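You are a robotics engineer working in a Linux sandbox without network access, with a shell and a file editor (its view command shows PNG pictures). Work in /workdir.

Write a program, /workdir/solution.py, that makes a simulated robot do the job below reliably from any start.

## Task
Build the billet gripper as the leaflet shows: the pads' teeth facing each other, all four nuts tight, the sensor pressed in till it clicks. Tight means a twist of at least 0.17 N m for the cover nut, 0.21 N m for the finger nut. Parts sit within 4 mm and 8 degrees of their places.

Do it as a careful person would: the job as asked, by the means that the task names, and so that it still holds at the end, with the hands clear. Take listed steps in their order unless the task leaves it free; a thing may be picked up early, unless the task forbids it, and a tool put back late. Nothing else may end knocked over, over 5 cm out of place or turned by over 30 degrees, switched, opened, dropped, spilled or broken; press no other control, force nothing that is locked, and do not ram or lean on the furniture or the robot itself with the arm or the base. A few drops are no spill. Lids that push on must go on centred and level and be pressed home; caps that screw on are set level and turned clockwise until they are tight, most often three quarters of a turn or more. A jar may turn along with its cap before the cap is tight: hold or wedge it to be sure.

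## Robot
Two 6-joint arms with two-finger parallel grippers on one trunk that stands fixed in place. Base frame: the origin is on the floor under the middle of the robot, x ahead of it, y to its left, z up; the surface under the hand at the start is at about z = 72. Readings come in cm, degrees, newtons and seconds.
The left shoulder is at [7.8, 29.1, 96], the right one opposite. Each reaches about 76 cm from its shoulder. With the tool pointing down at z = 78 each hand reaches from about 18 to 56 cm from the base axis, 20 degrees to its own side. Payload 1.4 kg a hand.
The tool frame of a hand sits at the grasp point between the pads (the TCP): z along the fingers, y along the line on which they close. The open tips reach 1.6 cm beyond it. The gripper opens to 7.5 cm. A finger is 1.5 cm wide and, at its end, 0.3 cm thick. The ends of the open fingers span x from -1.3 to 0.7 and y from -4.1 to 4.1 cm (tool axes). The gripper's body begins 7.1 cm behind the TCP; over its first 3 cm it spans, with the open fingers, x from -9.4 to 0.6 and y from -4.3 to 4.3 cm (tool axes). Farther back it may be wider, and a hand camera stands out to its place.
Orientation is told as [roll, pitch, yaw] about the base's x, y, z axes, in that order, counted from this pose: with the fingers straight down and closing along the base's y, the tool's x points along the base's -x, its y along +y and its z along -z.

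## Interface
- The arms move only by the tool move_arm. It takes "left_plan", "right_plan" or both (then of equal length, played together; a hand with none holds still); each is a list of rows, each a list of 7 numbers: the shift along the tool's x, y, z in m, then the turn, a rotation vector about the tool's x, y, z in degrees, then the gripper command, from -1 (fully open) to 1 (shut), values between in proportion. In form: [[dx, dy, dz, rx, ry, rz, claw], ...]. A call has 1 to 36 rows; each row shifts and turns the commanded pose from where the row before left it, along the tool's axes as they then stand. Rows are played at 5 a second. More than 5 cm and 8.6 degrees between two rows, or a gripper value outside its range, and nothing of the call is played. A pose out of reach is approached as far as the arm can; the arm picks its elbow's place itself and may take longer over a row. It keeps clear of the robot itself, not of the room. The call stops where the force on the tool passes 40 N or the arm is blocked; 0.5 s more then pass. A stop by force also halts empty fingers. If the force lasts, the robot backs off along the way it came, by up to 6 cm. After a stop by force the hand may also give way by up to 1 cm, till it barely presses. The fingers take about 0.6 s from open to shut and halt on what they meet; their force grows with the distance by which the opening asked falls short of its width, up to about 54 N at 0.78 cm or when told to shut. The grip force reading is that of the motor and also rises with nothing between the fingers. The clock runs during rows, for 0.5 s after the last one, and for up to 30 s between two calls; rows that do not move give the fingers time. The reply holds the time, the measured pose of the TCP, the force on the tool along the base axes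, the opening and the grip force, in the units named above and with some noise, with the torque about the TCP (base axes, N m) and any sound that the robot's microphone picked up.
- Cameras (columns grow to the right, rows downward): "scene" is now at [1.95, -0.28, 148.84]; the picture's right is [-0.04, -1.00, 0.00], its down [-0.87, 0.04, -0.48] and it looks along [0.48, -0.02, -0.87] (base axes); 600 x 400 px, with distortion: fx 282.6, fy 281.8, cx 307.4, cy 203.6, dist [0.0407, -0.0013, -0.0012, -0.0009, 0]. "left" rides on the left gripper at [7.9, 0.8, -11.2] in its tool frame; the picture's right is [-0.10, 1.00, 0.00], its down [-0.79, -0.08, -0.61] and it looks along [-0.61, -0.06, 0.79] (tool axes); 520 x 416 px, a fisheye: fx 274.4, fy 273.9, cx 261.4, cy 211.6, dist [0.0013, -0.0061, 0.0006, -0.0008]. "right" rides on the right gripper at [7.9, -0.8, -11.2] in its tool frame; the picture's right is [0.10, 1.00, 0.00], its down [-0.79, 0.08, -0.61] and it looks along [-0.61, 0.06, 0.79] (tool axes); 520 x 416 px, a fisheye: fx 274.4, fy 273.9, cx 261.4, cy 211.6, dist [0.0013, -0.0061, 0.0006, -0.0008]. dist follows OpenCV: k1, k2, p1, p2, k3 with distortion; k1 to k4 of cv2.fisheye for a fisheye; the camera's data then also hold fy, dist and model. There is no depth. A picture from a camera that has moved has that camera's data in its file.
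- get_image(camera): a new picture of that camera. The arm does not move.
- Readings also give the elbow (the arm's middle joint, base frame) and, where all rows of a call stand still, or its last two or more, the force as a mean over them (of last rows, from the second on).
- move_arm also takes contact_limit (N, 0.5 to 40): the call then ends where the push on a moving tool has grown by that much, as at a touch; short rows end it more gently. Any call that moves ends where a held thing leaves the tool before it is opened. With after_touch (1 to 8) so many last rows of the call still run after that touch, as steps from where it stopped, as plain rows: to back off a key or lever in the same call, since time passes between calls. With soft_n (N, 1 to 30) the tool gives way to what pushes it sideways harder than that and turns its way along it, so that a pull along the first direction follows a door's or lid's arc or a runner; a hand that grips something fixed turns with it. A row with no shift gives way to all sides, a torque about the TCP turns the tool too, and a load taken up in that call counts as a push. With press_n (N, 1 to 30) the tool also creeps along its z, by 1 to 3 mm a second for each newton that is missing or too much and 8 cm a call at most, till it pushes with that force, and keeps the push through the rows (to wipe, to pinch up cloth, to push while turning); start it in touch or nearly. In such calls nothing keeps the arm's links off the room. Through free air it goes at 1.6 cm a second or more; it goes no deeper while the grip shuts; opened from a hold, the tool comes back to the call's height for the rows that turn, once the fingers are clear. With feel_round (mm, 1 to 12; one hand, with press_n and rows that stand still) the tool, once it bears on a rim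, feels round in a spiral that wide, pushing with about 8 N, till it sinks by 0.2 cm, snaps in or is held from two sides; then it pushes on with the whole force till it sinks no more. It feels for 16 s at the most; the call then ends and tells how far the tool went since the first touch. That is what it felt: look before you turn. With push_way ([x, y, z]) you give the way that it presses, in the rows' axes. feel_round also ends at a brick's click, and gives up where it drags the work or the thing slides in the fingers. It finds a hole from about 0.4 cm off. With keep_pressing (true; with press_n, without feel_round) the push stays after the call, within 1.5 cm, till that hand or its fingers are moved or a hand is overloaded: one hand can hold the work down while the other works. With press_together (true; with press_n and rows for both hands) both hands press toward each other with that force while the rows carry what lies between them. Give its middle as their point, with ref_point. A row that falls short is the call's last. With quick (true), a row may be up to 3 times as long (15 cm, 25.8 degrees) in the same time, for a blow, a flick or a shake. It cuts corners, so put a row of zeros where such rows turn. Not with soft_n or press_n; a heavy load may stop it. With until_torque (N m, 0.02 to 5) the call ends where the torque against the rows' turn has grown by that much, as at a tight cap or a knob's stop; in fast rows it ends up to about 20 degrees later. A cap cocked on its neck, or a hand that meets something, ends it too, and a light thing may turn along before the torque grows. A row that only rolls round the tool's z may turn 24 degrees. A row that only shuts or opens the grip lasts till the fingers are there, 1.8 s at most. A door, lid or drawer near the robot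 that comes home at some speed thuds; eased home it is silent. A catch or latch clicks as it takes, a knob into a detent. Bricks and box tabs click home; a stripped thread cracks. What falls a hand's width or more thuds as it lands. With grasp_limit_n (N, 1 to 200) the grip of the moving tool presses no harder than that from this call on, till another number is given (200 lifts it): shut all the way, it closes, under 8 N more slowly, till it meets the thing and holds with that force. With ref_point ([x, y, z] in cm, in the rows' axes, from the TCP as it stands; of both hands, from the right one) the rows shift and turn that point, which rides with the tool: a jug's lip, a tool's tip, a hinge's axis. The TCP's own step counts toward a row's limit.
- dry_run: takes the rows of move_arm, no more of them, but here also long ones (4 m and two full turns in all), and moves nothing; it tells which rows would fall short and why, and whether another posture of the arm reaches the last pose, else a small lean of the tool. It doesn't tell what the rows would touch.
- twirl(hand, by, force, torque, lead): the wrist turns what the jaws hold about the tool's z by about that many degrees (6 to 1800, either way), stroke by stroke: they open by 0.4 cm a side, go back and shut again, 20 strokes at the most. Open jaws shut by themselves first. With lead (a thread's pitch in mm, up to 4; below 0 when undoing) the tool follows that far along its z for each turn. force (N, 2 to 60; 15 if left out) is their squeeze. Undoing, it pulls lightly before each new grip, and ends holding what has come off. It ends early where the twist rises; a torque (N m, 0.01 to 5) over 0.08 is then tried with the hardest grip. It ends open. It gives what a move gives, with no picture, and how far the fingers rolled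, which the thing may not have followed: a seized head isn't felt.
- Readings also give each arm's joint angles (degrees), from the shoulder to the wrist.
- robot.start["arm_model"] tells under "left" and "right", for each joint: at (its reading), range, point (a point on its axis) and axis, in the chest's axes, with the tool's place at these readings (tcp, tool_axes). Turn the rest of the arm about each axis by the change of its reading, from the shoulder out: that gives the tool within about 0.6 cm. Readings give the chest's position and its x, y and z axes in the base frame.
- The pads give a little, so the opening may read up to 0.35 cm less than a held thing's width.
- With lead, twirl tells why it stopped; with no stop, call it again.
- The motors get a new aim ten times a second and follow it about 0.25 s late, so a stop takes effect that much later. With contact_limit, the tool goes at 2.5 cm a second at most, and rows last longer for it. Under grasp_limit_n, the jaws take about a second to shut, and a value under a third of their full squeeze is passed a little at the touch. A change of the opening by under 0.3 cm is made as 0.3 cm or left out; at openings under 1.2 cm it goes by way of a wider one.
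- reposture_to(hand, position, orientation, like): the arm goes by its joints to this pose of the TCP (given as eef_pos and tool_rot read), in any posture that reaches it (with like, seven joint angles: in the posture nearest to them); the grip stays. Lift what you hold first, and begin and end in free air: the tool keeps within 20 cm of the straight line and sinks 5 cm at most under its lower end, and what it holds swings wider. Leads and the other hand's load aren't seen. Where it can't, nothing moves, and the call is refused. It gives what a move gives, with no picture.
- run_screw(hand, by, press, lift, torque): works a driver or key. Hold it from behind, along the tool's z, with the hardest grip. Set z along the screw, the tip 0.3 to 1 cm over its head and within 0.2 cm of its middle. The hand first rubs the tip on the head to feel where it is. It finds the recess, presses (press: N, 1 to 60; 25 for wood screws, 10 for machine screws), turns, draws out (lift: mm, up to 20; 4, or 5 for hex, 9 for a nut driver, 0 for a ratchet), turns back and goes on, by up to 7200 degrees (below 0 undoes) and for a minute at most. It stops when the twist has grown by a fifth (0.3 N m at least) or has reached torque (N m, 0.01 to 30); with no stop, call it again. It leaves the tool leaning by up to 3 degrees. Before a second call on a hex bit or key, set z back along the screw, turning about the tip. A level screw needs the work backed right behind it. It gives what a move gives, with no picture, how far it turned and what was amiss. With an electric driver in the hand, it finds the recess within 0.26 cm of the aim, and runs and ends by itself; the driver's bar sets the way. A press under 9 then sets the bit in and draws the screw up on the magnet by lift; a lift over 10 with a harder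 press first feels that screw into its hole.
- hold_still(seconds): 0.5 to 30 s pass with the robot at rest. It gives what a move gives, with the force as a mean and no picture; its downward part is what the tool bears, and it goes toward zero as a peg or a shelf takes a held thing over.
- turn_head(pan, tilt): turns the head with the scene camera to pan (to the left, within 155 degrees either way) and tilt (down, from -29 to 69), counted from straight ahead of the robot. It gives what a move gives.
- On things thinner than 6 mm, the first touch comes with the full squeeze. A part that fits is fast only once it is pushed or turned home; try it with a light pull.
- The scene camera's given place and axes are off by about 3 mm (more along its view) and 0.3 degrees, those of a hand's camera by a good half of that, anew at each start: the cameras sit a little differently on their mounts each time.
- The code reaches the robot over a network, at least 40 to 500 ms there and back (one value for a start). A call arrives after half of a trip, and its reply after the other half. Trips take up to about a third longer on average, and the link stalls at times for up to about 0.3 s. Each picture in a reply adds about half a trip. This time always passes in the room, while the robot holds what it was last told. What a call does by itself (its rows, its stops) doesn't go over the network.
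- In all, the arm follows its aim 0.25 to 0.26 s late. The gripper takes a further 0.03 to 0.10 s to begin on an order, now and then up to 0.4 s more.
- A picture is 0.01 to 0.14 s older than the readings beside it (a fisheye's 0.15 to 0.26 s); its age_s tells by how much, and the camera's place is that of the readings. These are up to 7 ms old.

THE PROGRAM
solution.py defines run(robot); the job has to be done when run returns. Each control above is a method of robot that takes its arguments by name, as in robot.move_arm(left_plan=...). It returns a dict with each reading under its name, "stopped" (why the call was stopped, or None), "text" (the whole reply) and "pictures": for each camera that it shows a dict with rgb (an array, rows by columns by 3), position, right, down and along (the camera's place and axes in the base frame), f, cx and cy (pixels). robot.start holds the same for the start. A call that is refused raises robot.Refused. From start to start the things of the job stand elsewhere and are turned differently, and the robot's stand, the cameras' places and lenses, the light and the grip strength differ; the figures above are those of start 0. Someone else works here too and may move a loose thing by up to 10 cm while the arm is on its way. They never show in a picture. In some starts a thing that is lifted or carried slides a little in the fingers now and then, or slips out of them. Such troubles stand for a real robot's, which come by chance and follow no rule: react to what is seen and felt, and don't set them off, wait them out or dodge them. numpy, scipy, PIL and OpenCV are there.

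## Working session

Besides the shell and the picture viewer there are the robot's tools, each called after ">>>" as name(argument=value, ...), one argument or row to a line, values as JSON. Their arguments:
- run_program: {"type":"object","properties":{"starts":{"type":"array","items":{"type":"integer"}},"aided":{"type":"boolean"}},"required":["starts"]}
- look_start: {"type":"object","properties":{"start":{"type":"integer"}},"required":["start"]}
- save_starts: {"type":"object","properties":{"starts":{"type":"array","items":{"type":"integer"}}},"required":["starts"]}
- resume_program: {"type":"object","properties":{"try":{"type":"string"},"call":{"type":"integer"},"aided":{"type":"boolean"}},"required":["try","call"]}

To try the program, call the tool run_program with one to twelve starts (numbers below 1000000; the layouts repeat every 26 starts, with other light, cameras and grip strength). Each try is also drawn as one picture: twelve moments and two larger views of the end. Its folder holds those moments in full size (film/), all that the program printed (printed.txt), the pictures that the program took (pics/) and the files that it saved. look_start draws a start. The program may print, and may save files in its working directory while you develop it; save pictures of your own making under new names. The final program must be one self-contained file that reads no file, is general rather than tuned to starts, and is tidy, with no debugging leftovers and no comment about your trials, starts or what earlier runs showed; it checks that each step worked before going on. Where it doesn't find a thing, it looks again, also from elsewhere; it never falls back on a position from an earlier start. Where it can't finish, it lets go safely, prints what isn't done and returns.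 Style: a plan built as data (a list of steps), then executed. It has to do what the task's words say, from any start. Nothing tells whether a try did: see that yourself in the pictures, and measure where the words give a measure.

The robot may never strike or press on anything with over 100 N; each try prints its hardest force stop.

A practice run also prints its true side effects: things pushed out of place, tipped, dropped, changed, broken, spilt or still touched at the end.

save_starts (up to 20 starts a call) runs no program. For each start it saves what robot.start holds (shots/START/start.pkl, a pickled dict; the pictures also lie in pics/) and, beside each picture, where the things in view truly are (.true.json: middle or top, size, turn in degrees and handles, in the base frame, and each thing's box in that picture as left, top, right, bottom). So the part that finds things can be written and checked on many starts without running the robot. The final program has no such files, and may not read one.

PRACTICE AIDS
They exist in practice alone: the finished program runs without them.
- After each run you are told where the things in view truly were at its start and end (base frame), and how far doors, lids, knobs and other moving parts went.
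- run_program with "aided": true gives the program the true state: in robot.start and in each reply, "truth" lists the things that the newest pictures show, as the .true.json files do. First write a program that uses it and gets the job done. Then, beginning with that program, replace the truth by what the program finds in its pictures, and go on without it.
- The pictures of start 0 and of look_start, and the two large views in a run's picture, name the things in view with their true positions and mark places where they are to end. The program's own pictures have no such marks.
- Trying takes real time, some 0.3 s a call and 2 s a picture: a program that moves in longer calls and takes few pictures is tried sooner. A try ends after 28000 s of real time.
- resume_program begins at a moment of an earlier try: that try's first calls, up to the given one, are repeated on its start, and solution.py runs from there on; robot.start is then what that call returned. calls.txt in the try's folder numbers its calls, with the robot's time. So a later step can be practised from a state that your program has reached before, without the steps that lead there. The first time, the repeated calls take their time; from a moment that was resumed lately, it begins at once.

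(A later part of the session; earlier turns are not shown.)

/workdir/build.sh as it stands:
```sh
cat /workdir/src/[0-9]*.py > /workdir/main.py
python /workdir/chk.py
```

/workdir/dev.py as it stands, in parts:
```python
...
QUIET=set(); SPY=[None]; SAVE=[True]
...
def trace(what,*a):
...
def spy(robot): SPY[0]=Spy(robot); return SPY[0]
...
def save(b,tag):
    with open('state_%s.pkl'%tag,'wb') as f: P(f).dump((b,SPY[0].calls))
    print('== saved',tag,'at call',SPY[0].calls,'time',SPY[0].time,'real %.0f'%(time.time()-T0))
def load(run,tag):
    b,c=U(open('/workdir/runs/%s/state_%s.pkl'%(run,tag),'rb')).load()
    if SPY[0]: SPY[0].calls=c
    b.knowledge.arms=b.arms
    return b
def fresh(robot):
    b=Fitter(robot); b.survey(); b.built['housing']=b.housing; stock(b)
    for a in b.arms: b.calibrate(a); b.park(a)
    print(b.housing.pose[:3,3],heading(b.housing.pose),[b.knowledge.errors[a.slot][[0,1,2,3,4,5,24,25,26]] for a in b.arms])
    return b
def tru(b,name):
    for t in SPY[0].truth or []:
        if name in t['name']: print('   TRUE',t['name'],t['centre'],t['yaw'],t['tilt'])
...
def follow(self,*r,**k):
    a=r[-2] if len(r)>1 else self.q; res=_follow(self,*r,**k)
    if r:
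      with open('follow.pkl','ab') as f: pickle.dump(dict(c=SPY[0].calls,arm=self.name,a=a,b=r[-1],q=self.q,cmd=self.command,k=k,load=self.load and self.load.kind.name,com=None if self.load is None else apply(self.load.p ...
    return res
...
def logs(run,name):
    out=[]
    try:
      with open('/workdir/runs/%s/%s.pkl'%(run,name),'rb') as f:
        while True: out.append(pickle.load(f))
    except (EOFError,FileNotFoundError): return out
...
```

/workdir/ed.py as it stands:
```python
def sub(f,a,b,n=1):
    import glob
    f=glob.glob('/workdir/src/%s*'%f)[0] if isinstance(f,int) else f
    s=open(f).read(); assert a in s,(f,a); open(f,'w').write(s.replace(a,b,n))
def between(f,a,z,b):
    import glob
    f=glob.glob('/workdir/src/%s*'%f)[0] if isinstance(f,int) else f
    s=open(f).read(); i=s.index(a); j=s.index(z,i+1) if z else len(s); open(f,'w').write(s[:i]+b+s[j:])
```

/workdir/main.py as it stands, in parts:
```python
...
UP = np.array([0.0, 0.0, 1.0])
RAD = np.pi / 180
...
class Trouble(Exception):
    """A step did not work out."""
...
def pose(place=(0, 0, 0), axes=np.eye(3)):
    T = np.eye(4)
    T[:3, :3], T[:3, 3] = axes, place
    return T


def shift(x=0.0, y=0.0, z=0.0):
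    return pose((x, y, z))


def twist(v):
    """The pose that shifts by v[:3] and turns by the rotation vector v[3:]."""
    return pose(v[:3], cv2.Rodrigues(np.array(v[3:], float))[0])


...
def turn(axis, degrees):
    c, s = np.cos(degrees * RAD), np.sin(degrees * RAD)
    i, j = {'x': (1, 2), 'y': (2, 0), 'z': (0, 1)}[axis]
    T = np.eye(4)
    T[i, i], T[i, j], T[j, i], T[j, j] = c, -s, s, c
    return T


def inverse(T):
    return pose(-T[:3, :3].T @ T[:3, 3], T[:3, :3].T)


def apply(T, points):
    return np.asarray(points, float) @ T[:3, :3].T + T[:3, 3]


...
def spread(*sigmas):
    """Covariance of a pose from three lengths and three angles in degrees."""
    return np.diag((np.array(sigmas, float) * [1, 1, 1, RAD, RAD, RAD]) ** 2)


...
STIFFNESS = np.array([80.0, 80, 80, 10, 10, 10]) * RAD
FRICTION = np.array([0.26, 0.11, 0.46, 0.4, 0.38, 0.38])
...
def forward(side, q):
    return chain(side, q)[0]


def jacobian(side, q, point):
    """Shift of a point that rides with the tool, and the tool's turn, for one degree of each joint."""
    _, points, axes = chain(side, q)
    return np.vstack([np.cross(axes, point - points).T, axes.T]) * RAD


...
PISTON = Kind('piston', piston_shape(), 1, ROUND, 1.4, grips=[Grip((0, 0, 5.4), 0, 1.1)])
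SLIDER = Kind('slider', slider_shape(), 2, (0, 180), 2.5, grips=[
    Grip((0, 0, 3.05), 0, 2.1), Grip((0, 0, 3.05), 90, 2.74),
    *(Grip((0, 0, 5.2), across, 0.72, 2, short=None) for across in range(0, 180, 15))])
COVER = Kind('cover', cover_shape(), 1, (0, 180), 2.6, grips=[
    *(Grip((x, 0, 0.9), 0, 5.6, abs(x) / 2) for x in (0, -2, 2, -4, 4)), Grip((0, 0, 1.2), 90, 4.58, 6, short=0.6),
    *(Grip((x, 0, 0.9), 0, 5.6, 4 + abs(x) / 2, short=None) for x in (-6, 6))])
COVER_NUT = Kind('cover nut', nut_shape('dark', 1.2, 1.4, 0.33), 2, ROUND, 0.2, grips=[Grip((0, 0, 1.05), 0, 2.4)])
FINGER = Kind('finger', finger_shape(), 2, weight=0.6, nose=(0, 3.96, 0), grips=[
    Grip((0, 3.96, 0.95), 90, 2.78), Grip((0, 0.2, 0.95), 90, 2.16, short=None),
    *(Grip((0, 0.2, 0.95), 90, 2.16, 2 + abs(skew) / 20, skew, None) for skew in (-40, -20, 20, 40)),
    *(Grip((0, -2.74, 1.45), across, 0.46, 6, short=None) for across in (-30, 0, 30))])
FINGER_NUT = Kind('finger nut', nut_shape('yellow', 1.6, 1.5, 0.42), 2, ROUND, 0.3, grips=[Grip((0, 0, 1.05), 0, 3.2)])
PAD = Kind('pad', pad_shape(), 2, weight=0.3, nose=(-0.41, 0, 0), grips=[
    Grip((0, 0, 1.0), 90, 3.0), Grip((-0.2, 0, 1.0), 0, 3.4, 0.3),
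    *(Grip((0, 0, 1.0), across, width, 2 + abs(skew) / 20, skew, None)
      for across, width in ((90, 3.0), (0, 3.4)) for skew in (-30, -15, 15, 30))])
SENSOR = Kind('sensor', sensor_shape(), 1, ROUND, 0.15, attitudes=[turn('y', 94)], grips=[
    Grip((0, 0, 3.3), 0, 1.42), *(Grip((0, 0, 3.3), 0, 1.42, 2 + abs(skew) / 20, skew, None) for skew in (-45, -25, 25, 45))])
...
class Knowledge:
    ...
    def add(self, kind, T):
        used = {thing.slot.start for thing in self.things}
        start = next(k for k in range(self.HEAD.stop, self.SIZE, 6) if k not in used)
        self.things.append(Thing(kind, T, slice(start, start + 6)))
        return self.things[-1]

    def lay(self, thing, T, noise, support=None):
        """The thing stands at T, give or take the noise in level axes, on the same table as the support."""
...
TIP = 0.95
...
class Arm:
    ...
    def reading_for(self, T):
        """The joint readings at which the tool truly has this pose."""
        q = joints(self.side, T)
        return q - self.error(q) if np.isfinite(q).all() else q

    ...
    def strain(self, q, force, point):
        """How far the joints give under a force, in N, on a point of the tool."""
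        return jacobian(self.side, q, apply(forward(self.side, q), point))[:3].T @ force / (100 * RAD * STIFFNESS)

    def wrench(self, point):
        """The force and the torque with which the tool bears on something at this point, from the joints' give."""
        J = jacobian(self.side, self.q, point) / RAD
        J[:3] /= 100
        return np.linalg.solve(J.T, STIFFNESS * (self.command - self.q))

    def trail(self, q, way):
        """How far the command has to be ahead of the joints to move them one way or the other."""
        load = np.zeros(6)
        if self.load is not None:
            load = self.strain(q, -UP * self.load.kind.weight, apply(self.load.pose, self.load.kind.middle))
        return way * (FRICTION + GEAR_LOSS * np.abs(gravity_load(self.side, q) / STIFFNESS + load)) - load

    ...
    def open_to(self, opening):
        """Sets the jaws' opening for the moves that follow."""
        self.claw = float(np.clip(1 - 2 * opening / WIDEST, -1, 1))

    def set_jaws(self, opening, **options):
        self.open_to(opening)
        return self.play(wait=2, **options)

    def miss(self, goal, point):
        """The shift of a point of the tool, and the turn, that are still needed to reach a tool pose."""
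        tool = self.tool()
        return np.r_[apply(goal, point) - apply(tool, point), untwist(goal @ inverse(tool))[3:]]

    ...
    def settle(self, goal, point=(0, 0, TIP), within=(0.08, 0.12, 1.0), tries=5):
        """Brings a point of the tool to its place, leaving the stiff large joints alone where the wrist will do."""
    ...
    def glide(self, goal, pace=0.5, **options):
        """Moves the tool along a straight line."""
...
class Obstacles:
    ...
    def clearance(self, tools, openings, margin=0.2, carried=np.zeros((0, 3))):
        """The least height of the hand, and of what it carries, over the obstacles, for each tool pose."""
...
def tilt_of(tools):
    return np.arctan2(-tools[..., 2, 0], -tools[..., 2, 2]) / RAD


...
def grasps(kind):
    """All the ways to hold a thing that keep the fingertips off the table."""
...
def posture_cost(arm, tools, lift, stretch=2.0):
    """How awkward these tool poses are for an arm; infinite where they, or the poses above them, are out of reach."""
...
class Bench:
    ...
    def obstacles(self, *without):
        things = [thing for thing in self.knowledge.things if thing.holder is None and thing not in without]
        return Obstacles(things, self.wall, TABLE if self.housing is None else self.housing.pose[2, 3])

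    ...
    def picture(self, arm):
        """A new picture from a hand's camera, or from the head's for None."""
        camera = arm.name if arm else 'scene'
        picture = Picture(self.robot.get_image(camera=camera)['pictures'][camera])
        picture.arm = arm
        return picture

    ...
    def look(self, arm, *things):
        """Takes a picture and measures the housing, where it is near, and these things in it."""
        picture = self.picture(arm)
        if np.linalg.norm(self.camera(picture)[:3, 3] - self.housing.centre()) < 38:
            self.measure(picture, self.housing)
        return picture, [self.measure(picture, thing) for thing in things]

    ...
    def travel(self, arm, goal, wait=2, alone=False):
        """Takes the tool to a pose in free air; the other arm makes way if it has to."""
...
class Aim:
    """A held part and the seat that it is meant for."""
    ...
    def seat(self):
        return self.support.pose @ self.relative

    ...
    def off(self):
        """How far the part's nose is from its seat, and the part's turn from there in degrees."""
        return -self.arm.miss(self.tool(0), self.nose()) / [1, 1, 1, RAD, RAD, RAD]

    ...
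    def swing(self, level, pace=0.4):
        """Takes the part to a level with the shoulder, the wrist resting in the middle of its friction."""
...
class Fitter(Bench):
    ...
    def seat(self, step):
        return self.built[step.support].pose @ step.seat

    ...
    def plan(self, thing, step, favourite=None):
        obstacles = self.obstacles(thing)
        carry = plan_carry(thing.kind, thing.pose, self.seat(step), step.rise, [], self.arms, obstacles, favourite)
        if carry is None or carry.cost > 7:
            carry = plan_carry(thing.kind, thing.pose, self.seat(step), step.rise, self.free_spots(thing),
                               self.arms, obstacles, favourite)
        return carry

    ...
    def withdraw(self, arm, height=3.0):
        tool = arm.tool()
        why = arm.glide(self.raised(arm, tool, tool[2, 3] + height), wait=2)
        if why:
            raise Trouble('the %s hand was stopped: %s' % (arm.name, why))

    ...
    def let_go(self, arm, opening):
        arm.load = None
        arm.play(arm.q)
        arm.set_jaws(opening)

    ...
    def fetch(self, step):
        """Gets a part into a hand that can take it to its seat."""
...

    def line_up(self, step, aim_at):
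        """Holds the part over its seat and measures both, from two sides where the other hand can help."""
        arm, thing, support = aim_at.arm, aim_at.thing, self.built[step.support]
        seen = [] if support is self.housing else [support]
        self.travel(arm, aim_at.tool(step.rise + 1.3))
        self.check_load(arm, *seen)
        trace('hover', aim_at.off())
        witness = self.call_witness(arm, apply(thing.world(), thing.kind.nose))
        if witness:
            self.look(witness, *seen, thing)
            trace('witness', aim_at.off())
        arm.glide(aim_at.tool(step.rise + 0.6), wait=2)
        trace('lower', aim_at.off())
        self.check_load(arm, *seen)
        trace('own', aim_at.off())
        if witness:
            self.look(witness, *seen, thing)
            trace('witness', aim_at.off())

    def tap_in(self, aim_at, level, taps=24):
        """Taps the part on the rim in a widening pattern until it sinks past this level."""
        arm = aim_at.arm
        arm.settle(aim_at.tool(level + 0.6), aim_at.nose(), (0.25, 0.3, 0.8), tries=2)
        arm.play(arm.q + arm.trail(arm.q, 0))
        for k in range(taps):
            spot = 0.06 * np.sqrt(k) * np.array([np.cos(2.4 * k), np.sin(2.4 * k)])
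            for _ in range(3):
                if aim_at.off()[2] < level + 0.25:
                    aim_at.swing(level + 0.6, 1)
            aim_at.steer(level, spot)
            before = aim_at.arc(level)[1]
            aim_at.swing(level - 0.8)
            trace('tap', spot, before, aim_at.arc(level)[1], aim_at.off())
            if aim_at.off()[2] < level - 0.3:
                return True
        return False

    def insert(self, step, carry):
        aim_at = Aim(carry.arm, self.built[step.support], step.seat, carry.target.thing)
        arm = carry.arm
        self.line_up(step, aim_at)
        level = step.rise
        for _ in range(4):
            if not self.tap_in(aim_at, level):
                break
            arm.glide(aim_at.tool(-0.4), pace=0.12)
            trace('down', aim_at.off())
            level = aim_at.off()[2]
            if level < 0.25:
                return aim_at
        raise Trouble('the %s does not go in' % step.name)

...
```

```bash
cd /workdir && cat > src/8_nuts.py <<'E'

# ---------------------------------------------------------------- nuts

PITCH = 0.1


class Stroke:
    """A hand's hold on a nut, and the headings through which it can turn it clockwise."""

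    def __init__(self, arm, held, headings, costs, seat):
        self.arm, self.held, self.headings, self.costs, self.seat = arm, held, headings, costs, seat

    def tool(self, heading, height):
        return pose(self.seat()[:3, 3] + height * UP) @ turn('z', heading) @ self.held

    def heading(self):
        T = self.arm.tool() @ inverse(self.held)
        middle = self.headings.mean()
        return (np.arctan2(T[1, 0], T[0, 0]) / RAD - middle + 180) % 360 - 180 + middle

    def sweep(self, heading, height, **options):
        start = self.heading()
        way = np.linspace(start, heading, 2 + int(abs(heading - start) / 7.6))[1:]
        return self.arm.follow(*(self.arm.reading_for(self.tool(h, height)) for h in way), **options)


def plan_stroke(holds, span, seat, rise, obstacles):
    """Of these arms and tool poses in the nut's frame, the one that turns the nut far with little strain."""
    headings, best = np.arange(180, -181, -5), (-np.inf, None)
    for arm, held in holds:
        tools = np.array([pose(seat()[:3, 3]) @ turn('z', heading) @ held for heading in headings])
        costs = posture_cost(arm, tools, rise, 3.0)
        free = costs < 6
        free[free] = obstacles.clearance(tools[free], span + 0.9) > 0.02
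        for limit in (1.5, 2, 2.5, 3, 4, 6):
            for first, last in np.flatnonzero(np.diff(np.r_[0, free & (costs < limit), 0])).reshape(-1, 2):
                merit = min(5 * (last - first - 1), 170) - 20 * limit
                if merit > best[0] and last - first > 5:
                    best = merit, Stroke(arm, held, headings[first:last], costs[first:last], seat)
    if best[1] is None:
        raise Trouble('there is no room to turn the nut')
    return best[1]


class Builder(Fitter):
    """Does the steps of the plan."""

    def place(self, step):
        """Lowers a part onto its seat."""
        carry = self.fetch(step)
        aim_at = self.line_up(step, carry.arm, carry.target.thing)
        self.insert(step, aim_at)
        self.leave(step, carry, aim_at)

    def screw(self, step):
        """Puts a nut on its stud and tightens it."""
        if step.name not in self.built:
            self.start_thread(step)
        self.tighten(step)

    def start_thread(self, step):
        carry = self.fetch(step)
        arm, nut = carry.arm, carry.arm.load
        stroke = plan_stroke([(arm, inverse(nut.pose))], arm.width, lambda: shift(z=THREAD) @ self.seat(step), step.rise,
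                             self.obstacles())
        easiest = stroke.headings[np.argmin(stroke.costs - stroke.headings / 100)]
        trace('stroke', tilt_of(stroke.held), stroke.headings[[0, -1]], easiest)
        for _ in range(3):
            aim_at = self.line_up(step, arm, stroke.tool(easiest, 0) @ nut.pose)
            stroke.held = inverse(nut.pose)
            if self.tap_in(aim_at, step.rise, 0.2):
                stroke.sweep(stroke.headings[0], -0.4)
                stroke.sweep(stroke.headings[-1], -0.6)
                low = aim_at.off()[2]
                trace('turned', aim_at.off())
                aim_at.swing(low + 1.5)
                trace('pulled', aim_at.off())
                if aim_at.off()[2] < low + 0.7:
                    return self.leave(step, carry, aim_at, THREAD - 0.05)
        raise Trouble('the %s does not take the thread' % step.name)

    def tighten(self, step):
        nut, width = self.built[step.name], step.kind.grips[0].width
        height = (inverse(self.seat(step)) @ nut.pose)[2, 3]
        holds = [(arm, shift(z=0.1) @ grasp.held) for arm in self.arms for grasp in grasps(step.kind) if -11 < tilt_of(grasp.held) < 56]
        stroke = plan_stroke(holds, width, lambda: self.seat(step), 2.5, self.obstacles(nut))
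        arm, first, last = stroke.arm, stroke.headings[0], stroke.headings[-1]
        trace('stroke', arm.name, tilt_of(stroke.held), first, last, height)
        arm.open_to(width + 1.1)
        self.travel(arm, stroke.tool(first, height + 2.3))
        self.look(arm, nut)
        arm.settle(stroke.tool(first, height + 2), within=(0.15, 0.4, 2))
        arm.glide(stroke.tool(first, height + 0.1))
        turns = 0
        while turns < 12:
            trace('start', arm.miss(stroke.tool(first, height), (0, 0, TIP))[:3])
            arm.settle(stroke.tool(first, height), within=(0.25, 0.2, 3), tries=2)
            arm.set_jaws(0, grasp_limit_n=200)
            if abs(arm.opening - width + 0.15) > 0.3:
                raise Trouble('the jaws miss the %s' % step.name)
            stopped = stroke.sweep(last, height, until_torque=step.torque)
            turned = (first - stroke.heading()) / 360
            turns, height = turns + turned, max(height - PITCH * turned, 0)
            trace('stroke', turns, stopped, arm.opening, arm.twist(), arm.reply[arm.name + '_torque'], arm.miss(stroke.tool(stroke.heading(), height), (0, 0, TIP))[:3])
            tight = (stopped or arm.twist() > step.torque) and self.wring(stroke, step.torque + 0.2)
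            self.let_go(arm, width + 1.1)
            if tight:
                self.knowledge.lay(nut, self.seat(step), spread(0.05, 0.05, 0.1, 0.2, 0.2, 1), self.built[step.support])
                return self.withdraw(arm)
            stroke.sweep(first, height)
        raise Trouble('the %s does not get tight' % step.name)

    def wring(self, stroke, torque):
        """Turns on in small steps; tells whether the twist has reached this torque."""
        arm, start = stroke.arm, stroke.heading()
        rest = arm.tool()
        centre = pose(apply(rest @ inverse(stroke.held), (0, 0, 0)))
        for angle in np.arange(4, min(start - stroke.headings[-1] + 8, 45), 4):
            arm.follow(arm.reading_for(centre @ turn('z', -angle) @ inverse(centre) @ rest), wait=3)
            trace('wring', angle, start - stroke.heading(), arm.twist(), arm.reply[arm.name + '_torque'])
            if arm.twist() > torque:
                return True
        return False
E
python - <<'E'
from ed import *
between(4,"    def wrench(self, point):","    def trail(",'''    def twist(self):
        """The clockwise torque about the vertical that the tool applies: from the joints' give and from the motors."""
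        J = jacobian(self.side, self.q, apply(forward(self.side, self.q), (0, 0, TIP))) / RAD
        J[:3] /= 100
        lag = self.command - self.q
        lag[3:] -= np.clip(lag, -FRICTION, FRICTION)[3:]
        noise, usual = np.diag((STIFFNESS * [0.3, 0.5, 0.8, 0.5, 0.3, 0.15]) ** 2), np.diag([9, 9, 9, 0.25, 0.25, 1])
        wrench = usual @ J @ np.linalg.solve(J.T @ usual @ J + noise, STIFFNESS * lag)
        return (self.reply[self.name + '_torque'][2] - wrench[5]) / 2

''')
sub(7,'''    def line_up(self, step, aim_at):
        """Holds the part over its seat and measures both, from two sides where the other hand can help."""
        arm, thing, support = aim_at.arm, aim_at.thing, self.built[step.support]
''','''    def line_up(self, step, arm, planned):
        """Holds the part over its seat and measures both, from two sides where the other hand can help."""
        thing, support = arm.load, self.built[step.support]
        aim_at = Aim(arm, support, step.seat, planned)
''')
sub(7,'''            trace('witness', aim_at.off())

    def tap_in(self, aim_at, level, taps=24):''','''            trace('witness', aim_at.off())
        return aim_at

    def tap_in(self, aim_at, level, depth=0.3, taps=24):''')
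sub(7,"< level - 0.3:","< level - depth:")
between(7,"    def insert(self, step, carry):",None,'''    def insert(self, step, aim_at):
        level = step.rise
        for _ in range(4):
            if not self.tap_in(aim_at, level):
                break
            aim_at.arm.glide(aim_at.tool(-0.4), pace=0.12)
            trace('down', aim_at.off())
            level = aim_at.off()[2]
            if level < 0.25:
                return
        raise Trouble('the %s does not go in' % step.name)

    def leave(self, step, carry, aim_at, height=0.0):
        arm, thing = aim_at.arm, aim_at.thing
        self.let_go(arm, carry.target.opening)
        thing.fitted, self.built[step.name] = True, thing
        self.knowledge.lay(thing, shift(z=height) @ aim_at.seat(), spread(0.06, 0.06, 0.05, 0.2, 0.2, 1), aim_at.support)
        self.withdraw(arm, step.rise + 0.3)
        self.look(arm, thing)
''')
sub(8,"PITCH = 0.1\n","PITCH, THREAD = 0.1, 0.6\n")
E
cat > src/9_steps.py <<'E'

# ---------------------------------------------------------------- the plan

def at(x, y, z, heading=0):
    return shift(x, y, z) @ turn('z', heading)


# The seat is counted in the support's frame; `rise` is how far over it the part first meets the work.
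Step = namedtuple('Step', 'name action kind support seat rise torque', defaults=(0,))
STEPS = [
    Step('piston', Builder.place, PISTON, 'housing', at(0, 0, 2.8), 3.66),
    Step('left slider', Builder.place, SLIDER, 'housing', at(0, 3.98, 4.5, 90), 1.96),
    Step('right slider', Builder.place, SLIDER, 'housing', at(0, -3.98, 4.5, 90), 1.96),
    Step('cover', Builder.place, COVER, 'housing', at(0, 0, 6.52, 90), 3.55),
    Step('left cover nut', Builder.screw, COVER_NUT, 'housing', at(0, 8.62, 7.53), 1.02, 0.17),
    Step('right cover nut', Builder.screw, COVER_NUT, 'housing', at(0, -8.62, 7.53), 1.02, 0.17),
    Step('left finger', Builder.place, FINGER, 'left slider', at(0, 3.96, 3.05, 180), 2.55),
    Step('right finger', Builder.place, FINGER, 'right slider', at(0, 3.96, 3.05, 180), 2.55),
    Step('left finger nut', Builder.screw, FINGER_NUT, 'left slider', at(0, 0, 4.55), 1.05, 0.21),
    Step('right finger nut', Builder.screw, FINGER_NUT, 'right slider', at(0, 0, 4.55), 1.05, 0.21),
    Step('left pad', Builder.place, PAD, 'left finger', at(0.41, -3.695, 0.55, 0), 1.15),
    Step('right pad', Builder.place, PAD, 'right finger', at(-0.41, -3.695, 0.55, 180), 1.15),
    Step('sensor', Builder.place, SENSOR, 'housing', at(-4.09, -8.22, 4.08), 1.76),
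]
E
sed -i 's/b=Fitter(robot)/b=Builder(robot)/; s/    b.knowledge.arms=b.arms/    b.knowledge.arms=b.arms; b.__class__=Builder/' dev.py
sh build.sh; cat chk.py
cat > solution.py <<'E'
import sys; sys.path.insert(0,'/workdir')
from dev import *
def run(robot):
    robot=spy(robot); b=load('017_start0','4'); QUIET.add('housing')
    for k in (4,5):
        s=STEPS[k]; s.action(b,s); b.picture(None); tru(b,s.kind.name); save(b,str(k+1))
E
```

```text
import ast,sys,builtins
src=open('/workdir/main.py').read(); t=ast.parse(src)
names=set(dir(builtins))
for n in ast.walk(t):
    if isinstance(n,(ast.FunctionDef,ast.ClassDef)): names.add(n.name)
    if isinstance(n,ast.Name) and isinstance(n.ctx,ast.Store): names.add(n.id)
    if isinstance(n,ast.arg): names.add(n.arg)
    if isinstance(n,ast.alias): names.add(n.asname or n.name)
    if isinstance(n,ast.ExceptHandler) and n.name: names.add(n.name)
attrs={n.attr for n in ast.walk(t) if isinstance(n,ast.Attribute) and isinstance(n.ctx,ast.Store)}|names
for n in ast.walk(t):
    if isinstance(n,ast.Name) and n.id not in names: print('undefined',n.id,n.lineno)
    if isinstance(n,ast.Attribute) and isinstance(n.value,ast.Name) and n.value.id in('self','arm','thing','bench') and n.attr not in attrs: print('attr?',n.value.id,n.attr,n.lineno)
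```

>>> resume_program(
  try="017_start0",
  call=218,
  aided=true,
)

```text
start 0: the program ran to its end; ended at 1199 s after 542 calls; force stops 0; side effects: none; picture: runs/023_start0/film.png
truly, at the start (base frame, cm): wedge piston middle [43.3, 30.2, 75.4], turned 148.0 degrees; cover plate middle [57.0, 30.2, 72.5], turned -58.0 degrees; jaw slider middle [47.1, -27.3, 74.8], turned -29.0 degrees; gripper finger middle [39.0, 17.6, 72.8], turned 94.0 degrees; toothed pad middle [33.6, -4.4, 72.8], turned -162.0 degrees; jaw slider middle [72.5, -29.4, 74.8], turned -133.0 degrees; gripper finger middle [40.1, 24.7, 72.8], turned -99.0 degrees; toothed pad middle [56.7, -36.6, 72.8], turned -154.0 degrees; cover nut middle [62.9, -18.6, 72.7], turned 8.0 degrees; finger nut middle [29.8, -33.5, 72.7], turned 145.0 degrees; cover nut middle [34.5, 11.5, 72.7], turned -35.0 degrees; finger nut middle [35.8, -32.0, 72.7], turned 116.0 degrees; jaw sensor middle [28.8, -19.5, 72.8], turned -141.0 degrees; short billet middle [39.8, -57.5, 73.6], turned -87.0 degrees; short billet middle [39.8, -66.0, 73.6], turned -94.0 degrees; short billet middle [52.8, -57.5, 73.6], turned 88.0 degrees
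truly, at the end (base frame, cm): wedge piston middle [50.9, -1.0, 78.2], turned 118.0 degrees; cover plate middle [50.8, -1.0, 79.1], turned -90.0 degrees; jaw slider middle [50.8, 3.0, 79.4], turned -90.0 degrees; gripper finger middle [39.0, 17.6, 72.8], turned 94.0 degrees; toothed pad middle [33.6, -4.4, 72.8], turned -162.0 degrees; jaw slider middle [50.8, -5.0, 79.4], turned -90.0 degrees; gripper finger middle [40.1, 24.7, 72.8], turned -99.0 degrees; toothed pad middle [56.7, -36.6, 72.8], turned -154.0 degrees; cover nut middle [50.8, -9.6, 80.3], turned 1.0 degrees; finger nut middle [29.8, -33.5, 72.7], turned 145.0 degrees; cover nut middle [50.8, 7.6, 80.3], turned -20.0 degrees; finger nut middle [35.8, -32.0, 72.7], turned 116.0 degrees; jaw sensor middle [28.8, -19.5, 72.8], turned -141.0 degrees; leaflet middle [80.4, -1.4, 85.3], turned -92.0 degrees
5 move_arm: ['stopped in row 28 (right hand): the torque grew by the amount asked; the commanded pose is now the measured one']
#696 stroke 2.09 stopped in row 28 (right hand): the torque grew by the amount asked; the commanded pose is now the measured one 2.28 -0.01 [0.01, 0.08, -0.02] [ 0.13 -0.26 -0.02]
#697 wring 4.0 3.59 0.05 [-0.03, 0.16, 0.03]
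#698 wring 8.0 7.76 0.07 [-0.08, 0.07, 0.04]
#699 wring 12.0 11.68 0.07 [0.04, -0.03, 0.07]
#700 wring 16.0 15.82 0.05 [-0.08, 0.06, 0.04]
#701 wring 20.0 19.85 0.05 [-0.11, 0.11, 0.05]
#702 wring 24.0 23.75 0.07 [-0.09, 0.11, 0.07]
#703 wring 28.0 27.92 0.05 [-0.16, 0.2, 0.06]
#704 wring 32.0 32.05 0.02 [0.06, -0.15, 0.03]
#705 wring 36.0 35.82 0.05 [-0.04, -0.03, 0.07]
#706 wring 40.0 39.97 0.02 [-0.07, 0.07, 0.01]
#709 start [0.03 0.43 0.44]
#713 stroke 2.7 None 2.23 0.09 [-0.15, 0.07, 0.11] [ 0.07 -0.09 -0.1 ]
#716 start [-0.15  0.49  0.  ]
#719 stroke 3.31 None 2.23 0.07 [-0.11, 0.11, 0.07] [ 0.03  0.16 -0.06]
#722 start [-0.08  0.4  -0.09]
#725 stroke 3.92 None 2.28 0.12 [-0.15, 0.2, 0.14] [ 0.05 -0.08 -0.01]
#728 start [-0.28  0.36 -0.13]
#731 stroke 4.53 None 2.28 0.06 [-0.03, -0.18, 0.06] [ 0.08 -0.01 -0.03]
#734 start [-0.13  0.54 -0.18]
   #737 move_arm: ['stopped in row 27 (right hand): the torque grew by the amount asked; the commanded pose is now the measured one']
#738 stroke 5.04 stopped in row 27 (right hand): the torque grew by the amount asked; the commanded pose is now the measured one 2.23 -0.01 [0.01, 0.05, -0.02] [ 0.11 -0.17 -0.11]
#739 wring 4.0 3.92 0.04 [0.03, -0.09, 0.06]
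#740 wring 8.0 7.73 0.06 [-0.06, 0.11, 0.07]
#741 wring 12.0 11.51 0.07 [-0.14, 0.25, 0.05]
#742 wring 16.0 15.8 0.02 [0.09, -0.19, 0.02]
#743 wring 20.0 19.79 0.05 [-0.15, 0.19, 0.07]
#744 wring 24.0 23.69 0.06 [-0.07, 0.15, 0.07]
#745 wring 28.0 27.89 0.05 [-0.11, 0.13, 0.07]
#746 wring 32.0 32.0 0.03 [-0.04, 0.12, 0.06]
#747 wring 36.0 35.8 0.05 [0.0, 0.13, 0.06]
#748 wring 40.0 39.7 0.06 [-0.09, 0.02, 0.05]
#751 start [0.25 0.31 0.17]
   #754 move_arm: ['stopped in row 16 (right hand): the torque grew by the amount asked; the commanded pose is now the measured one']
#755 stroke 5.3 stopped in row 16 (right hand): the torque grew by the amount asked; the commanded pose is now the measured one 2.24 0.02 [-0.01, -0.03, 0.05] [-0.16 -0.17  0.09]
#756 wring 4 0.99 0.51 [0.01, 0.16, 0.5]
   TRUE cover nut [50.8, -9.6, 80.3] 1.0 0
   TRUE cover nut [50.8, 7.6, 80.3] -20.0 0
== saved 6 at call 760 time 1199.3 real 383
```

```bash
cd /workdir && grep -v -e 'wring' -e 'move_arm' runs/023_start0/printed.txt | sed 's/stopped in row \([0-9]*\).*measured one/STOP\1/' | cut -c1-170 | head -120; grep -B1 -A1 wring runs/023_start0/printed.txt | grep -A8 'stroke 5\.[5-9]' | cut -c1-150 | head -12
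```

```text
#218 carry left cover nut left 0.06 final Grip(point=(0, 0, 1.05), across=0, width=2.4, cost=0, skew=0, short=0) 20.0 19.96
  #220 l sees cover nut q0.72 n56 blur 10.2 surprise 0.7
  #222 l sees cover nut q0.67 n70 blur 1.8 surprise 0.8
  #224 l sees cover nut q0.68 n72 blur 1.8 surprise 2.8
#228 pick miss [-0.04 -0.03 -0.1  -0.23  0.33 -0.02]
#229 closed 2.28 2.4
  #231 l sees cover nut(held) q0.57 n50 blur 1.5 surprise 0.8
#231 stroke 19.97 [  55 -110] 10
  #233 l sees housing q0.71 n271 blur 1.4 surprise 3.6
  #233 l sees cover nut(held) q0.71 n49 blur 1.2 surprise 1.6
#233 hover [-0.29 -0.14  2.13 -0.04  1.18 -0.26]
#234 lower [-0.25 -0.01  1.38  0.19  0.38 -0.05]
  #235 l sees housing q0.70 n253 blur 0.8 surprise 3.7
  #235 l sees cover nut(held) q0.69 n50 blur 1.1 surprise 1.1
#235 own [-0.2   0.04  1.42  0.08  0.52 -0.01]
#239 tap [0. 0.] [ 0.03 -0.03  0.05] [ 0.09 -0.11  0.12] [-0.02 -0.05  0.66  0.01  0.42  0.12]
#241 turned [   0.11    0.14    0.62    0.46   -0.3  -123.94]
#242 pulled [   0.03   -0.02    0.53    0.35   -0.11 -124.04]
  #246 l sees cover nut q0.73 n75 blur 1.9 surprise 0.8
#246 stroke left 10.0 70 -125 0.55
  #249 l sees cover nut q0.72 n73 blur 1.6 surprise 1.9
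#250 start [-0.12  0.12 -0.41]
#254 stroke 0.54 None 2.24 0.1 [-0.22, -0.04, 0.09] [-0.02 -0.09  0.2 ]
#257 start [0.41 0.24 0.4 ]
#261 stroke 0.61 STOP8 2.28 0.0 [-0.07, 0.0, 0.0] [0.05 0.12 0.11]
#275 start [ 0.18  0.15 -0.19]
#277 stroke 1.15 None 2.26 0.07 [0.07, 0.17, 0.07] [-0.2  -0.19 -0.22]
#280 start [ 0.05  0.27 -0.01]
#284 stroke 1.37 STOP13 2.24 0.0 [0.15, 0.08, 0.01] [ 0.12  0.01 -0.04]
#298 start [0.14 0.34 0.33]
#302 stroke 1.91 None 2.23 0.09 [-0.01, 0.12, 0.11] [-0.09 -0.1  -0.1 ]
#305 start [ 0.06  0.44 -0.1 ]
#309 stroke 2.45 STOP28 2.28 -0.02 [0.08, 0.2, -0.05] [-0.1  -0.08  0.02]
#314 start [ 0.18  0.27 -0.09]
#318 stroke 2.61 STOP11 2.28 -0.0 [-0.06, 0.01, -0.01] [0.1  0.02 0.04]
#332 start [0.18 0.18 0.43]
#336 stroke 3.15 None 2.24 0.06 [-0.02, 0.11, 0.05] [-0.2  -0.13 -0.21]
#339 start [0.05 0.34 0.03]
#343 stroke 3.31 STOP10 2.24 0.02 [-0.11, -0.08, 0.03] [0.08 0.05 0.01]
#357 start [0.37 0.19 0.26]
#362 stroke 3.44 STOP9 2.28 0.0 [0.07, 0.05, 0.01] [0.05 0.06 0.25]
#376 start [0.37 0.13 0.32]
#381 stroke 3.45 STOP3 2.28 0.0 [0.04, 0.03, 0.0] [-0.01  0.17 -0.1 ]
#395 start [0.31 0.18 0.05]
#399 stroke 3.56 STOP9 2.23 -0.02 [-0.04, 0.05, -0.05] [ 0.13  0.14 -0.03]
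#413 start [0.31 0.24 0.12]
#417 stroke 3.88 STOP18 2.26 0.02 [-0.04, 0.19, 0.03] [ 0.11 -0.11  0.11]
#431 start [ 0.07  0.29 -0.25]
#435 stroke 3.98 STOP9 2.23 -0.02 [0.02, 0.01, -0.04] [0.08 0.1  0.09]
#449 start [ 0.04  0.38 -0.14]
#453 stroke 4.11 STOP10 2.28 0.0 [-0.11, -0.14, 0.01] [ 0.18  0.13 -0.12]
#467 start [0.24 0.25 0.04]
#471 stroke 4.27 STOP10 2.28 0.02 [-0.09, -0.04, 0.04] [0.15 0.05 0.06]
#485 start [0.19 0.36 0.22]
#489 stroke 4.28 STOP4 2.23 -0.01 [0.09, 0.16, -0.02] [-0.01  0.09  0.17]
   TRUE cover nut [62.9, -18.6, 72.7] 8.0 0
   TRUE cover nut [50.8, 7.6, 80.3] -20.0 0
== saved 5 at call 497 time 769.6 real 207
#497 carry right cover nut right 0.7 final Grip(point=(0, 0, 1.05), across=0, width=2.4, cost=0, skew=0, short=0) 30.0 29.98
  #499 r sees housing q0.66 n190 blur 1.3 surprise 4.2
  #499 r sees cover nut q0.70 n46 blur 8.2 surprise 0.9
  #501 r sees cover nut q0.64 n69 blur 1.9 surprise 1.3
  #506 r sees housing q0.79 n72 blur 1.0 surprise 3.7
  #506 r sees cover nut q0.68 n69 blur 1.8 surprise 1.6
#510 pick miss [ 0.14  0.23  0.41 -0.25 -1.15 -0.36]
#511 closed 2.26 2.4
  #513 r sees cover nut(held) q0.63 n45 blur 1.4 surprise 1.6
#513 stroke 29.86 [105 -60] 50
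  #516 r sees cover nut(held) q0.57 n45 blur 1.1 surprise 1.0
#516 hover [ 0.23 -0.71  1.4  -1.11  1.1  -0.52]
#518 witness [ 0.19 -0.69  1.4  -1.11  1.1  -0.42]
#519 lower [ 0.26 -0.61  1.08 -0.76  0.46 -0.42]
  #520 r sees cover nut(held) q0.57 n45 blur 1.1 surprise 0.9
#520 own [ 0.26 -0.62  1.07 -0.89  0.59 -0.42]
#521 witness [ 0.26 -0.62  1.07 -0.89  0.59 -0.42]
#530 tap [0. 0.] [-0.23 -0.16  0.41] [-0.16 -0.11  0.43] [-0.16 -0.11  1.03 -0.23  1.64  0.43]
#539 tap [-0.04  0.04] [-0.05 -0.01  0.98] [-0.    0.02  0.99] [0.01 0.02 1.05 0.26 1.51 0.99]
#544 tap [ 0.01 -0.08] [-0.   -0.03  1.03] [0.01 0.   1.06] [0.02 0.01 1.07 0.15 1.29 1.06]
#550 tap [0.06 0.08] [0.04 0.05 1.29] [ 0.07 -0.01  1.35] [ 0.08 -0.01  1.05  0.05  1.07  1.35]
#559 tap [-0.12 -0.02] [0.02 0.02 1.64] [ 0.02 -0.01  1.66] [ 0.02 -0.01  1.04  0.13  0.79  1.66]
#564 tap [ 0.11 -0.07] [ 0.12 -0.09  1.94] [ 0.14 -0.08  2.01] [ 0.14 -0.08  1.02 -0.33  0.6   2.01]
#572 tap [-0.04  0.14] [-0.1   0.2   2.85] [-0.03  0.16  2.87] [-0.02  0.16  1.06  0.44  0.92  2.87]
#581 tap [-0.07 -0.14] [ 0.08 -0.17  2.86] [ 0.06 -0.05  2.93] [ 0.07 -0.04  1.05 -0.44  0.73  2.93]
#589 tap [0.16 0.06] [0.21 0.01 3.31] [ 0.26 -0.05  3.32] [ 0.28 -0.04  1.06 -0.33  0.31  3.32]
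#598 tap [-0.17  0.07] [-0.11  0.1   4.12] [-0.09  0.12  4.19] [-0.07  0.13  1.07 -0.21  1.09  4.19]
#607 tap [ 0.08 -0.17] [ 0.11 -0.14  4.04] [ 0.22 -0.22  3.98] [ 0.23 -0.22  1.05 -1.43  0.04  3.98]
#616 tap [0.06 0.19] [0.01 0.2  4.74] [0.02 0.1  4.64] [ 0.03  0.11  1.03 -0.41  0.41  4.64]
#625 tap [-0.18 -0.1 ] [-0.14 -0.31  4.33] [ 0.08 -0.23  4.3 ] [-0.04 -0.28  0.64 -1.62  0.79  4.3 ]
#627 turned [   0.18   -0.18    0.5    -1.29    0.06 -102.33]
#628 pulled [   0.24   -0.4     0.5    -1.66    0.2  -102.05]
  #632 r sees cover nut q0.70 n70 blur 2.1 surprise 1.3
#632 stroke right 10.0 135 -85 0.5
  #635 r sees cover nut q0.73 n73 blur 1.6 surprise 1.7
#640 start [-0.48  0.12  0.27]
#644 stroke 0.61 None 2.23 0.09 [-0.04, -0.17, 0.08] [-0.15  0.26  0.36]
#647 start [-0.62  0.65  0.83]
#652 stroke 0.89 STOP17 2.23 0.01 [-0.1, -0.05, 0.02] [0.03 0.01 0.2 ]
#666 start [0.11 0.46 0.3 ]
#670 stroke 1.5 None 2.24 0.04 [-0.03, -0.14, 0.07] [0.06 0.07 0.23]
#673 start [-0.24  0.36  0.12]
#678 stroke 1.57 STOP7 2.23 -0.02 [0.11, -0.13, -0.04] [ 0.02 -0.15  0.02]
#692 start [-0.02  0.04 -0.28]
#696 stroke 2.09 STOP28 2.28 -0.01 [0.01, 0.08, -0.02] [ 0.13 -0.26 -0.02]
#709 start [0.03 0.43 0.44]
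#713 stroke 2.7 None 2.23 0.09 [-0.15, 0.07, 0.11] [ 0.07 -0.09 -0.1 ]
#716 start [-0.15  0.49  0.  ]
#719 stroke 3.31 None 2.23 0.07 [-0.11, 0.11, 0.07] [ 0.03  0.16 -0.06]
#722 start [-0.08  0.4  -0.09]
#725 stroke 3.92 None 2.28 0.12 [-0.15, 0.2, 0.14] [ 0.05 -0.08 -0.01]
#728 start [-0.28  0.36 -0.13]
#731 stroke 4.53 None 2.28 0.06 [-0.03, -0.18, 0.06] [ 0.08 -0.01 -0.03]
#734 start [-0.13  0.54 -0.18]
#738 stroke 5.04 STOP27 2.23 -0.01 [0.01, 0.05, -0.02] [ 0.11 -0.17 -0.11]
#751 start [0.25 0.31 0.17]
#755 stroke 5.3 STOP16 2.24 0.02 [-0.01, -0.03, 0.05] [-0.16 -0.17  0.09]
   TRUE cover nut [50.8, -9.6, 80.3] 1.0 0
   TRUE cover nut [50.8, 7.6, 80.3] -20.0 0
== saved 6 at call 760 time 1199.3 real 383
```

```bash
cd /workdir && python -c "
from dev import *
for p in logs('023_start0','play'):
  if 513<p['c']<566 and p['arm']=='right': print(p['c'],p['n'],'dc',p['c1']-p['c0'],'dq',p['q1']-p['q0'],'lag',p['c1']-p['q1'])
  if p['c']==530: print(p['q1'])
"; python mont.py 2>&1 | tail -3; cat mont.py
```

```text
515 3 dc [ 11.86 -26.43  32.92  -4.9   -7.48 -16.21] dq [ 11.33 -27.34  32.74  -4.33  -7.11 -15.89] lag [ 0.65 -2.4   1.29 -1.13 -0.55  0.02]
519 2 dc [ 0.13  0.43  1.03 -1.71 -0.3   0.77] dq [ 0.02 -0.02  1.11 -1.82 -0.08  0.06] lag [ 0.73 -1.9   1.13 -0.99 -0.75  0.79]
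522 1 dc [ 0.56 -1.18  1.03 -0.8  -0.48  0.42] dq [ 0.51 -0.54  0.79 -0.59 -0.59  0.33] lag [ 0.78 -2.54  1.37 -1.2  -0.64  0.88]
523 1 dc [ 0.   -0.55  0.    0.    0.    0.  ] dq [ 0.03 -0.69  0.08 -0.06  0.06  0.06] lag [ 0.75 -2.4   1.28 -1.14 -0.7   0.82]
524 1 dc [-0.75  2.33 -1.33  1.05  0.68 -0.82] dq [-0.31  0.14 -0.06  0.1   0.11 -0.3 ] lag [ 0.31 -0.21  0.01 -0.2  -0.13  0.3 ]
525 1 dc [ 0.    0.    0.   -0.79 -1.14  0.  ] dq [-0.01  0.38 -0.27 -0.17 -0.45 -0.  ] lag [ 0.32 -0.59  0.28 -0.82 -0.82  0.31]
526 1 dc [ 0.    0.    0.   -0.11 -0.57  0.  ] dq [-0.    0.1  -0.08 -0.05 -0.81 -0.09] lag [ 0.33 -0.68  0.37 -0.89 -0.58  0.4 ]
527 1 dc [0.   0.   0.   0.   1.08 0.  ] dq [-0.02  0.18 -0.19  0.12  0.61  0.06] lag [ 0.34 -0.86  0.56 -1.01 -0.11  0.34]
528 1 dc [ 0.    0.    0.    1.38 -0.6   0.  ] dq [-0.   -0.11  0.16 -0.02 -0.1  -0.01] lag [ 0.34 -0.75  0.4   0.39 -0.62  0.35]
529 1 dc [ 0.    0.    0.    0.   -0.33  0.  ] dq [ 0.02  0.15 -0.18  0.92 -0.06 -0.06] lag [ 0.32 -0.9   0.57 -0.52 -0.88  0.4 ]
530 5 dc [ 0.    3.    0.    0.43  0.86 -0.4 ] dq [ 0.06  0.83 -0.79  0.77  0.14 -0.  ] lag [ 0.27  1.28  1.36 -0.86 -0.17  0.01]
[ 21.66  39.57  89.77  24.73  77.45 -19.13]
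531 2 dc [ 0.   -2.94  0.    0.77  0.14 -0.  ] dq [-0.08 -0.23  0.11 -0.06 -0.1  -0.04] lag [ 0.34 -1.43  1.26 -0.03  0.07  0.04]
532 2 dc [ 0.   -0.19  0.   -0.06 -0.1  -0.04] dq [ 0.05 -0.03  0.04 -0.05  0.11  0.05] lag [ 0.3  -1.59  1.22 -0.04 -0.14 -0.05]
533 2 dc [ 0.   -0.03  0.   -0.05  0.12  0.05] dq [ 0.01  0.03  0.01 -0.03  0.01  0.01] lag [ 0.29 -1.65  1.21 -0.05 -0.03 -0.01]
534 1 dc [ 0.    0.    0.   -0.85 -0.66  0.  ] dq [ 0.12 -0.03  0.06 -0.21 -0.1  -0.04] lag [ 0.16 -1.62  1.16 -0.69 -0.59  0.03]
535 1 dc [ 0.    0.    0.   -0.34  0.    0.  ] dq [ 0.09  0.06  0.13 -0.6  -0.04 -0.11] lag [ 0.07 -1.68  1.02 -0.43 -0.56  0.14]
536 1 dc [0.   0.   0.   0.79 1.28 0.  ] dq [-0.23 -0.03  0.02  0.07  0.16 -0.12] lag [ 0.3  -1.65  1.01  0.29  0.56  0.26]
537 1 dc [ 0.    0.    0.    0.   -1.32  0.  ] dq [-0.07 -0.02 -0.01  0.02 -0.25 -0.06] lag [ 0.37 -1.63  1.02  0.27 -0.5   0.32]
538 1 dc [ 0.    0.    0.    0.   -0.51  0.  ] dq [-0.03  0.01 -0.08  0.13 -0.47 -0.13] lag [ 0.4  -1.64  1.09  0.14 -0.54  0.45]
539 4 dc [ 0.    3.5   0.   -0.22  0.52 -0.45] dq [ 0.01  0.49 -0.59  0.63  0.03 -0.  ] lag [ 0.4   1.37  1.68 -0.71 -0.05  0.  ]
540 2 dc [ 0.   -3.01  0.    0.63  0.03 -0.  ] dq [-0.   -0.18  0.01 -0.03 -0.02 -0.05] lag [ 0.4  -1.46  1.68 -0.06 -0.01  0.05]
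541 2 dc [ 0.   -0.14  0.   -0.03 -0.02 -0.05] dq [ 0.04  0.01  0.06 -0.06 -0.03 -0.05] lag [ 0.35 -1.6   1.61 -0.03 -0.    0.06]
542 2 dc [ 0.   -0.04  0.   -0.06 -0.03 -0.05] dq [-0.05 -0.    0.01 -0.01  0.02  0.05] lag [ 0.4  -1.64  1.61 -0.07 -0.05 -0.04]
543 1 dc [0.   0.   0.   0.41 0.63 0.  ] dq [ 0.04 -0.03 -0.01  0.04  0.29 -0.05] lag [ 0.36 -1.61  1.61  0.29  0.29  0.  ]
544 4 dc [ 0.    3.45  0.   -0.38 -0.32 -0.  ] dq [ 0.    0.1   0.12 -0.19 -0.09 -0.  ] lag [0.36 1.73 1.5  0.1  0.07 0.01]
545 2 dc [ 0.   -3.35  0.   -0.19 -0.09 -0.  ] dq [ 0.05 -0.17  0.08 -0.12 -0.04  0.08] lag [ 0.31 -1.45  1.42  0.03  0.02 -0.08]
546 2 dc [ 0.   -0.19  0.   -0.12 -0.04  0.08] dq [-0.07 -0.09  0.09 -0.08 -0.07 -0.05] lag [ 0.38 -1.55  1.33 -0.01  0.04  0.05]
547 2 dc [ 0.   -0.05  0.   -0.08 -0.07 -0.05] dq [ 0.09  0.   -0.01  0.01 -0.   -0.01] lag [ 0.29 -1.6   1.33 -0.09 -0.02  0.01]
548 1 dc [ 0.    0.    0.   -0.52  0.43  0.  ] dq [-0.11  0.08 -0.03 -0.06  0.05 -0.09] lag [ 0.4  -1.68  1.37 -0.55  0.36  0.1 ]
549 1 dc [ 0.    0.    0.   -0.11 -0.88  0.  ] dq [ 0.06  0.01 -0.07  0.09 -0.06 -0.12] lag [ 0.33 -1.69  1.44 -0.75 -0.45  0.23]
550 4 dc [ 0.    3.52  0.    0.67  0.43 -0.22] dq [-0.04  0.18  0.    0.01  0.1  -0.15] lag [ 0.37  1.66  1.44 -0.09 -0.13  0.15]
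551 2 dc [ 0.   -3.3   0.    0.01  0.1  -0.15] dq [ 0.07 -0.29  0.36 -0.4   0.03 -0.05] lag [ 0.3  -1.35  1.08  0.31 -0.05  0.05]
552 2 dc [ 0.   -0.33  0.   -0.4   0.03 -0.05] dq [-0.01 -0.08  0.06 -0.08 -0.04  0.01] lag [ 0.31 -1.61  1.02 -0.    0.01 -0.01]
553 2 dc [ 0.   -0.04  0.   -0.08 -0.04  0.01] dq [-0.03 -0.15  0.28 -0.35  0.01  0.02] lag [ 0.34 -1.49  0.73  0.27 -0.04 -0.02]
554 1 dc [0.   0.   0.   0.36 0.   0.  ] dq [-0.04  0.11 -0.15  0.18 -0.08 -0.07] lag [ 0.38 -1.6   0.89  0.45  0.04  0.05]
555 1 dc [ 0.    0.    0.    0.37 -0.49  0.  ] dq [ 0.03 -0.01  0.02  0.03 -0.08 -0.15] lag [ 0.35 -1.59  0.87  0.79 -0.37  0.2 ]
556 1 dc [0.   0.   0.   0.34 0.   0.  ] dq [ 0.   -0.03  0.02  0.    0.    0.  ] lag [ 0.34 -1.56  0.85  1.13 -0.38  0.2 ]
557 1 dc [0.   0.   0.   0.32 0.   0.  ] dq [-0.02 -0.    0.03 -0.02 -0.01 -0.02] lag [ 0.37 -1.56  0.81  1.47 -0.36  0.22]
558 1 dc [ 0.    0.    0.    0.31 -0.1   0.  ] dq [ 0.04  0.09 -0.16  0.16  0.05  0.02] lag [ 0.33 -1.64  0.97  1.62 -0.51  0.2 ]
559 4 dc [ 0.    3.43  0.   -1.71  0.49 -0.2 ] dq [-0.04  0.1   0.07 -0.07  0.02 -0.05] lag [ 0.36  1.69  0.9  -0.02 -0.05  0.05]
560 2 dc [ 0.   -3.33  0.   -0.07  0.02 -0.05] dq [-0.01 -0.03 -0.25  0.2  -0.03 -0.34] lag [ 0.37 -1.62  1.15 -0.28  0.01  0.34]
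561 2 dc [ 0.   -0.02  0.    0.2  -0.03 -0.34] dq [-0.   -0.01  0.04 -0.06  0.04  0.09] lag [ 0.38 -1.63  1.1  -0.03 -0.07 -0.09]
562 2 dc [ 0.   -0.03  0.   -0.06  0.04  0.09] dq [ 0.02 -0.   -0.02  0.04 -0.04 -0.07] lag [ 0.36 -1.65  1.13 -0.13  0.01  0.07]
563 1 dc [0.   0.   0.   0.   0.54 0.  ] dq [-0.03  0.02 -0.01  0.01  0.26 -0.12] lag [ 0.39 -1.67  1.14 -0.14  0.29  0.19]
564 4 dc [ 0.    3.47  0.    0.05 -0.32 -0.19] dq [ 0.05  0.22 -0.1   0.08  0.05 -0.08] lag [ 0.35  1.57  1.24 -0.17 -0.07  0.09]
565 2 dc [ 0.   -3.25  0.    0.08  0.05 -0.08] dq [-0.13 -0.06 -0.24  0.25 -0.14 -0.01] lag [ 0.47 -1.61  1.48 -0.33  0.12  0.01]
import cv2, numpy as np, sys, glob
def mont(files,out,cols=3,scale=1.0,gain=1.0,rot=False,crop=None):
    ims=[]
    for f in files:
        im=cv2.imread(f) if isinstance(f,str) else f
        if crop: im=im[crop[1]:crop[3],crop[0]:crop[2]]
        if rot: im=im[::-1,::-1].copy()
        im=cv2.resize(im,None,fx=scale,fy=scale,interpolation=cv2.INTER_CUBIC if scale>1 else cv2.INTER_AREA)
        if gain!=1: im=np.clip(255*(im/255.*gain)**0.8,0,255).astype(np.uint8)
        if isinstance(f,str): cv2.putText(im,f.split('/')[-1][:-4],(4,14),0,0.5,(0,255,255),1)
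        ims.append(im)
    h=max(i.shape[0] for i in ims); w=max(i.shape[1] for i in ims)
    ims=[cv2.copyMakeBorder(i,0,h-i.shape[0],0,w-i.shape[1],0) for i in ims]
    while len(ims)%cols: ims.append(np.zeros_like(ims[0]))
    cv2.imwrite(out,np.vstack([np.hstack(ims[i:i+cols]) for i in range(0,len(ims),cols)]))
```

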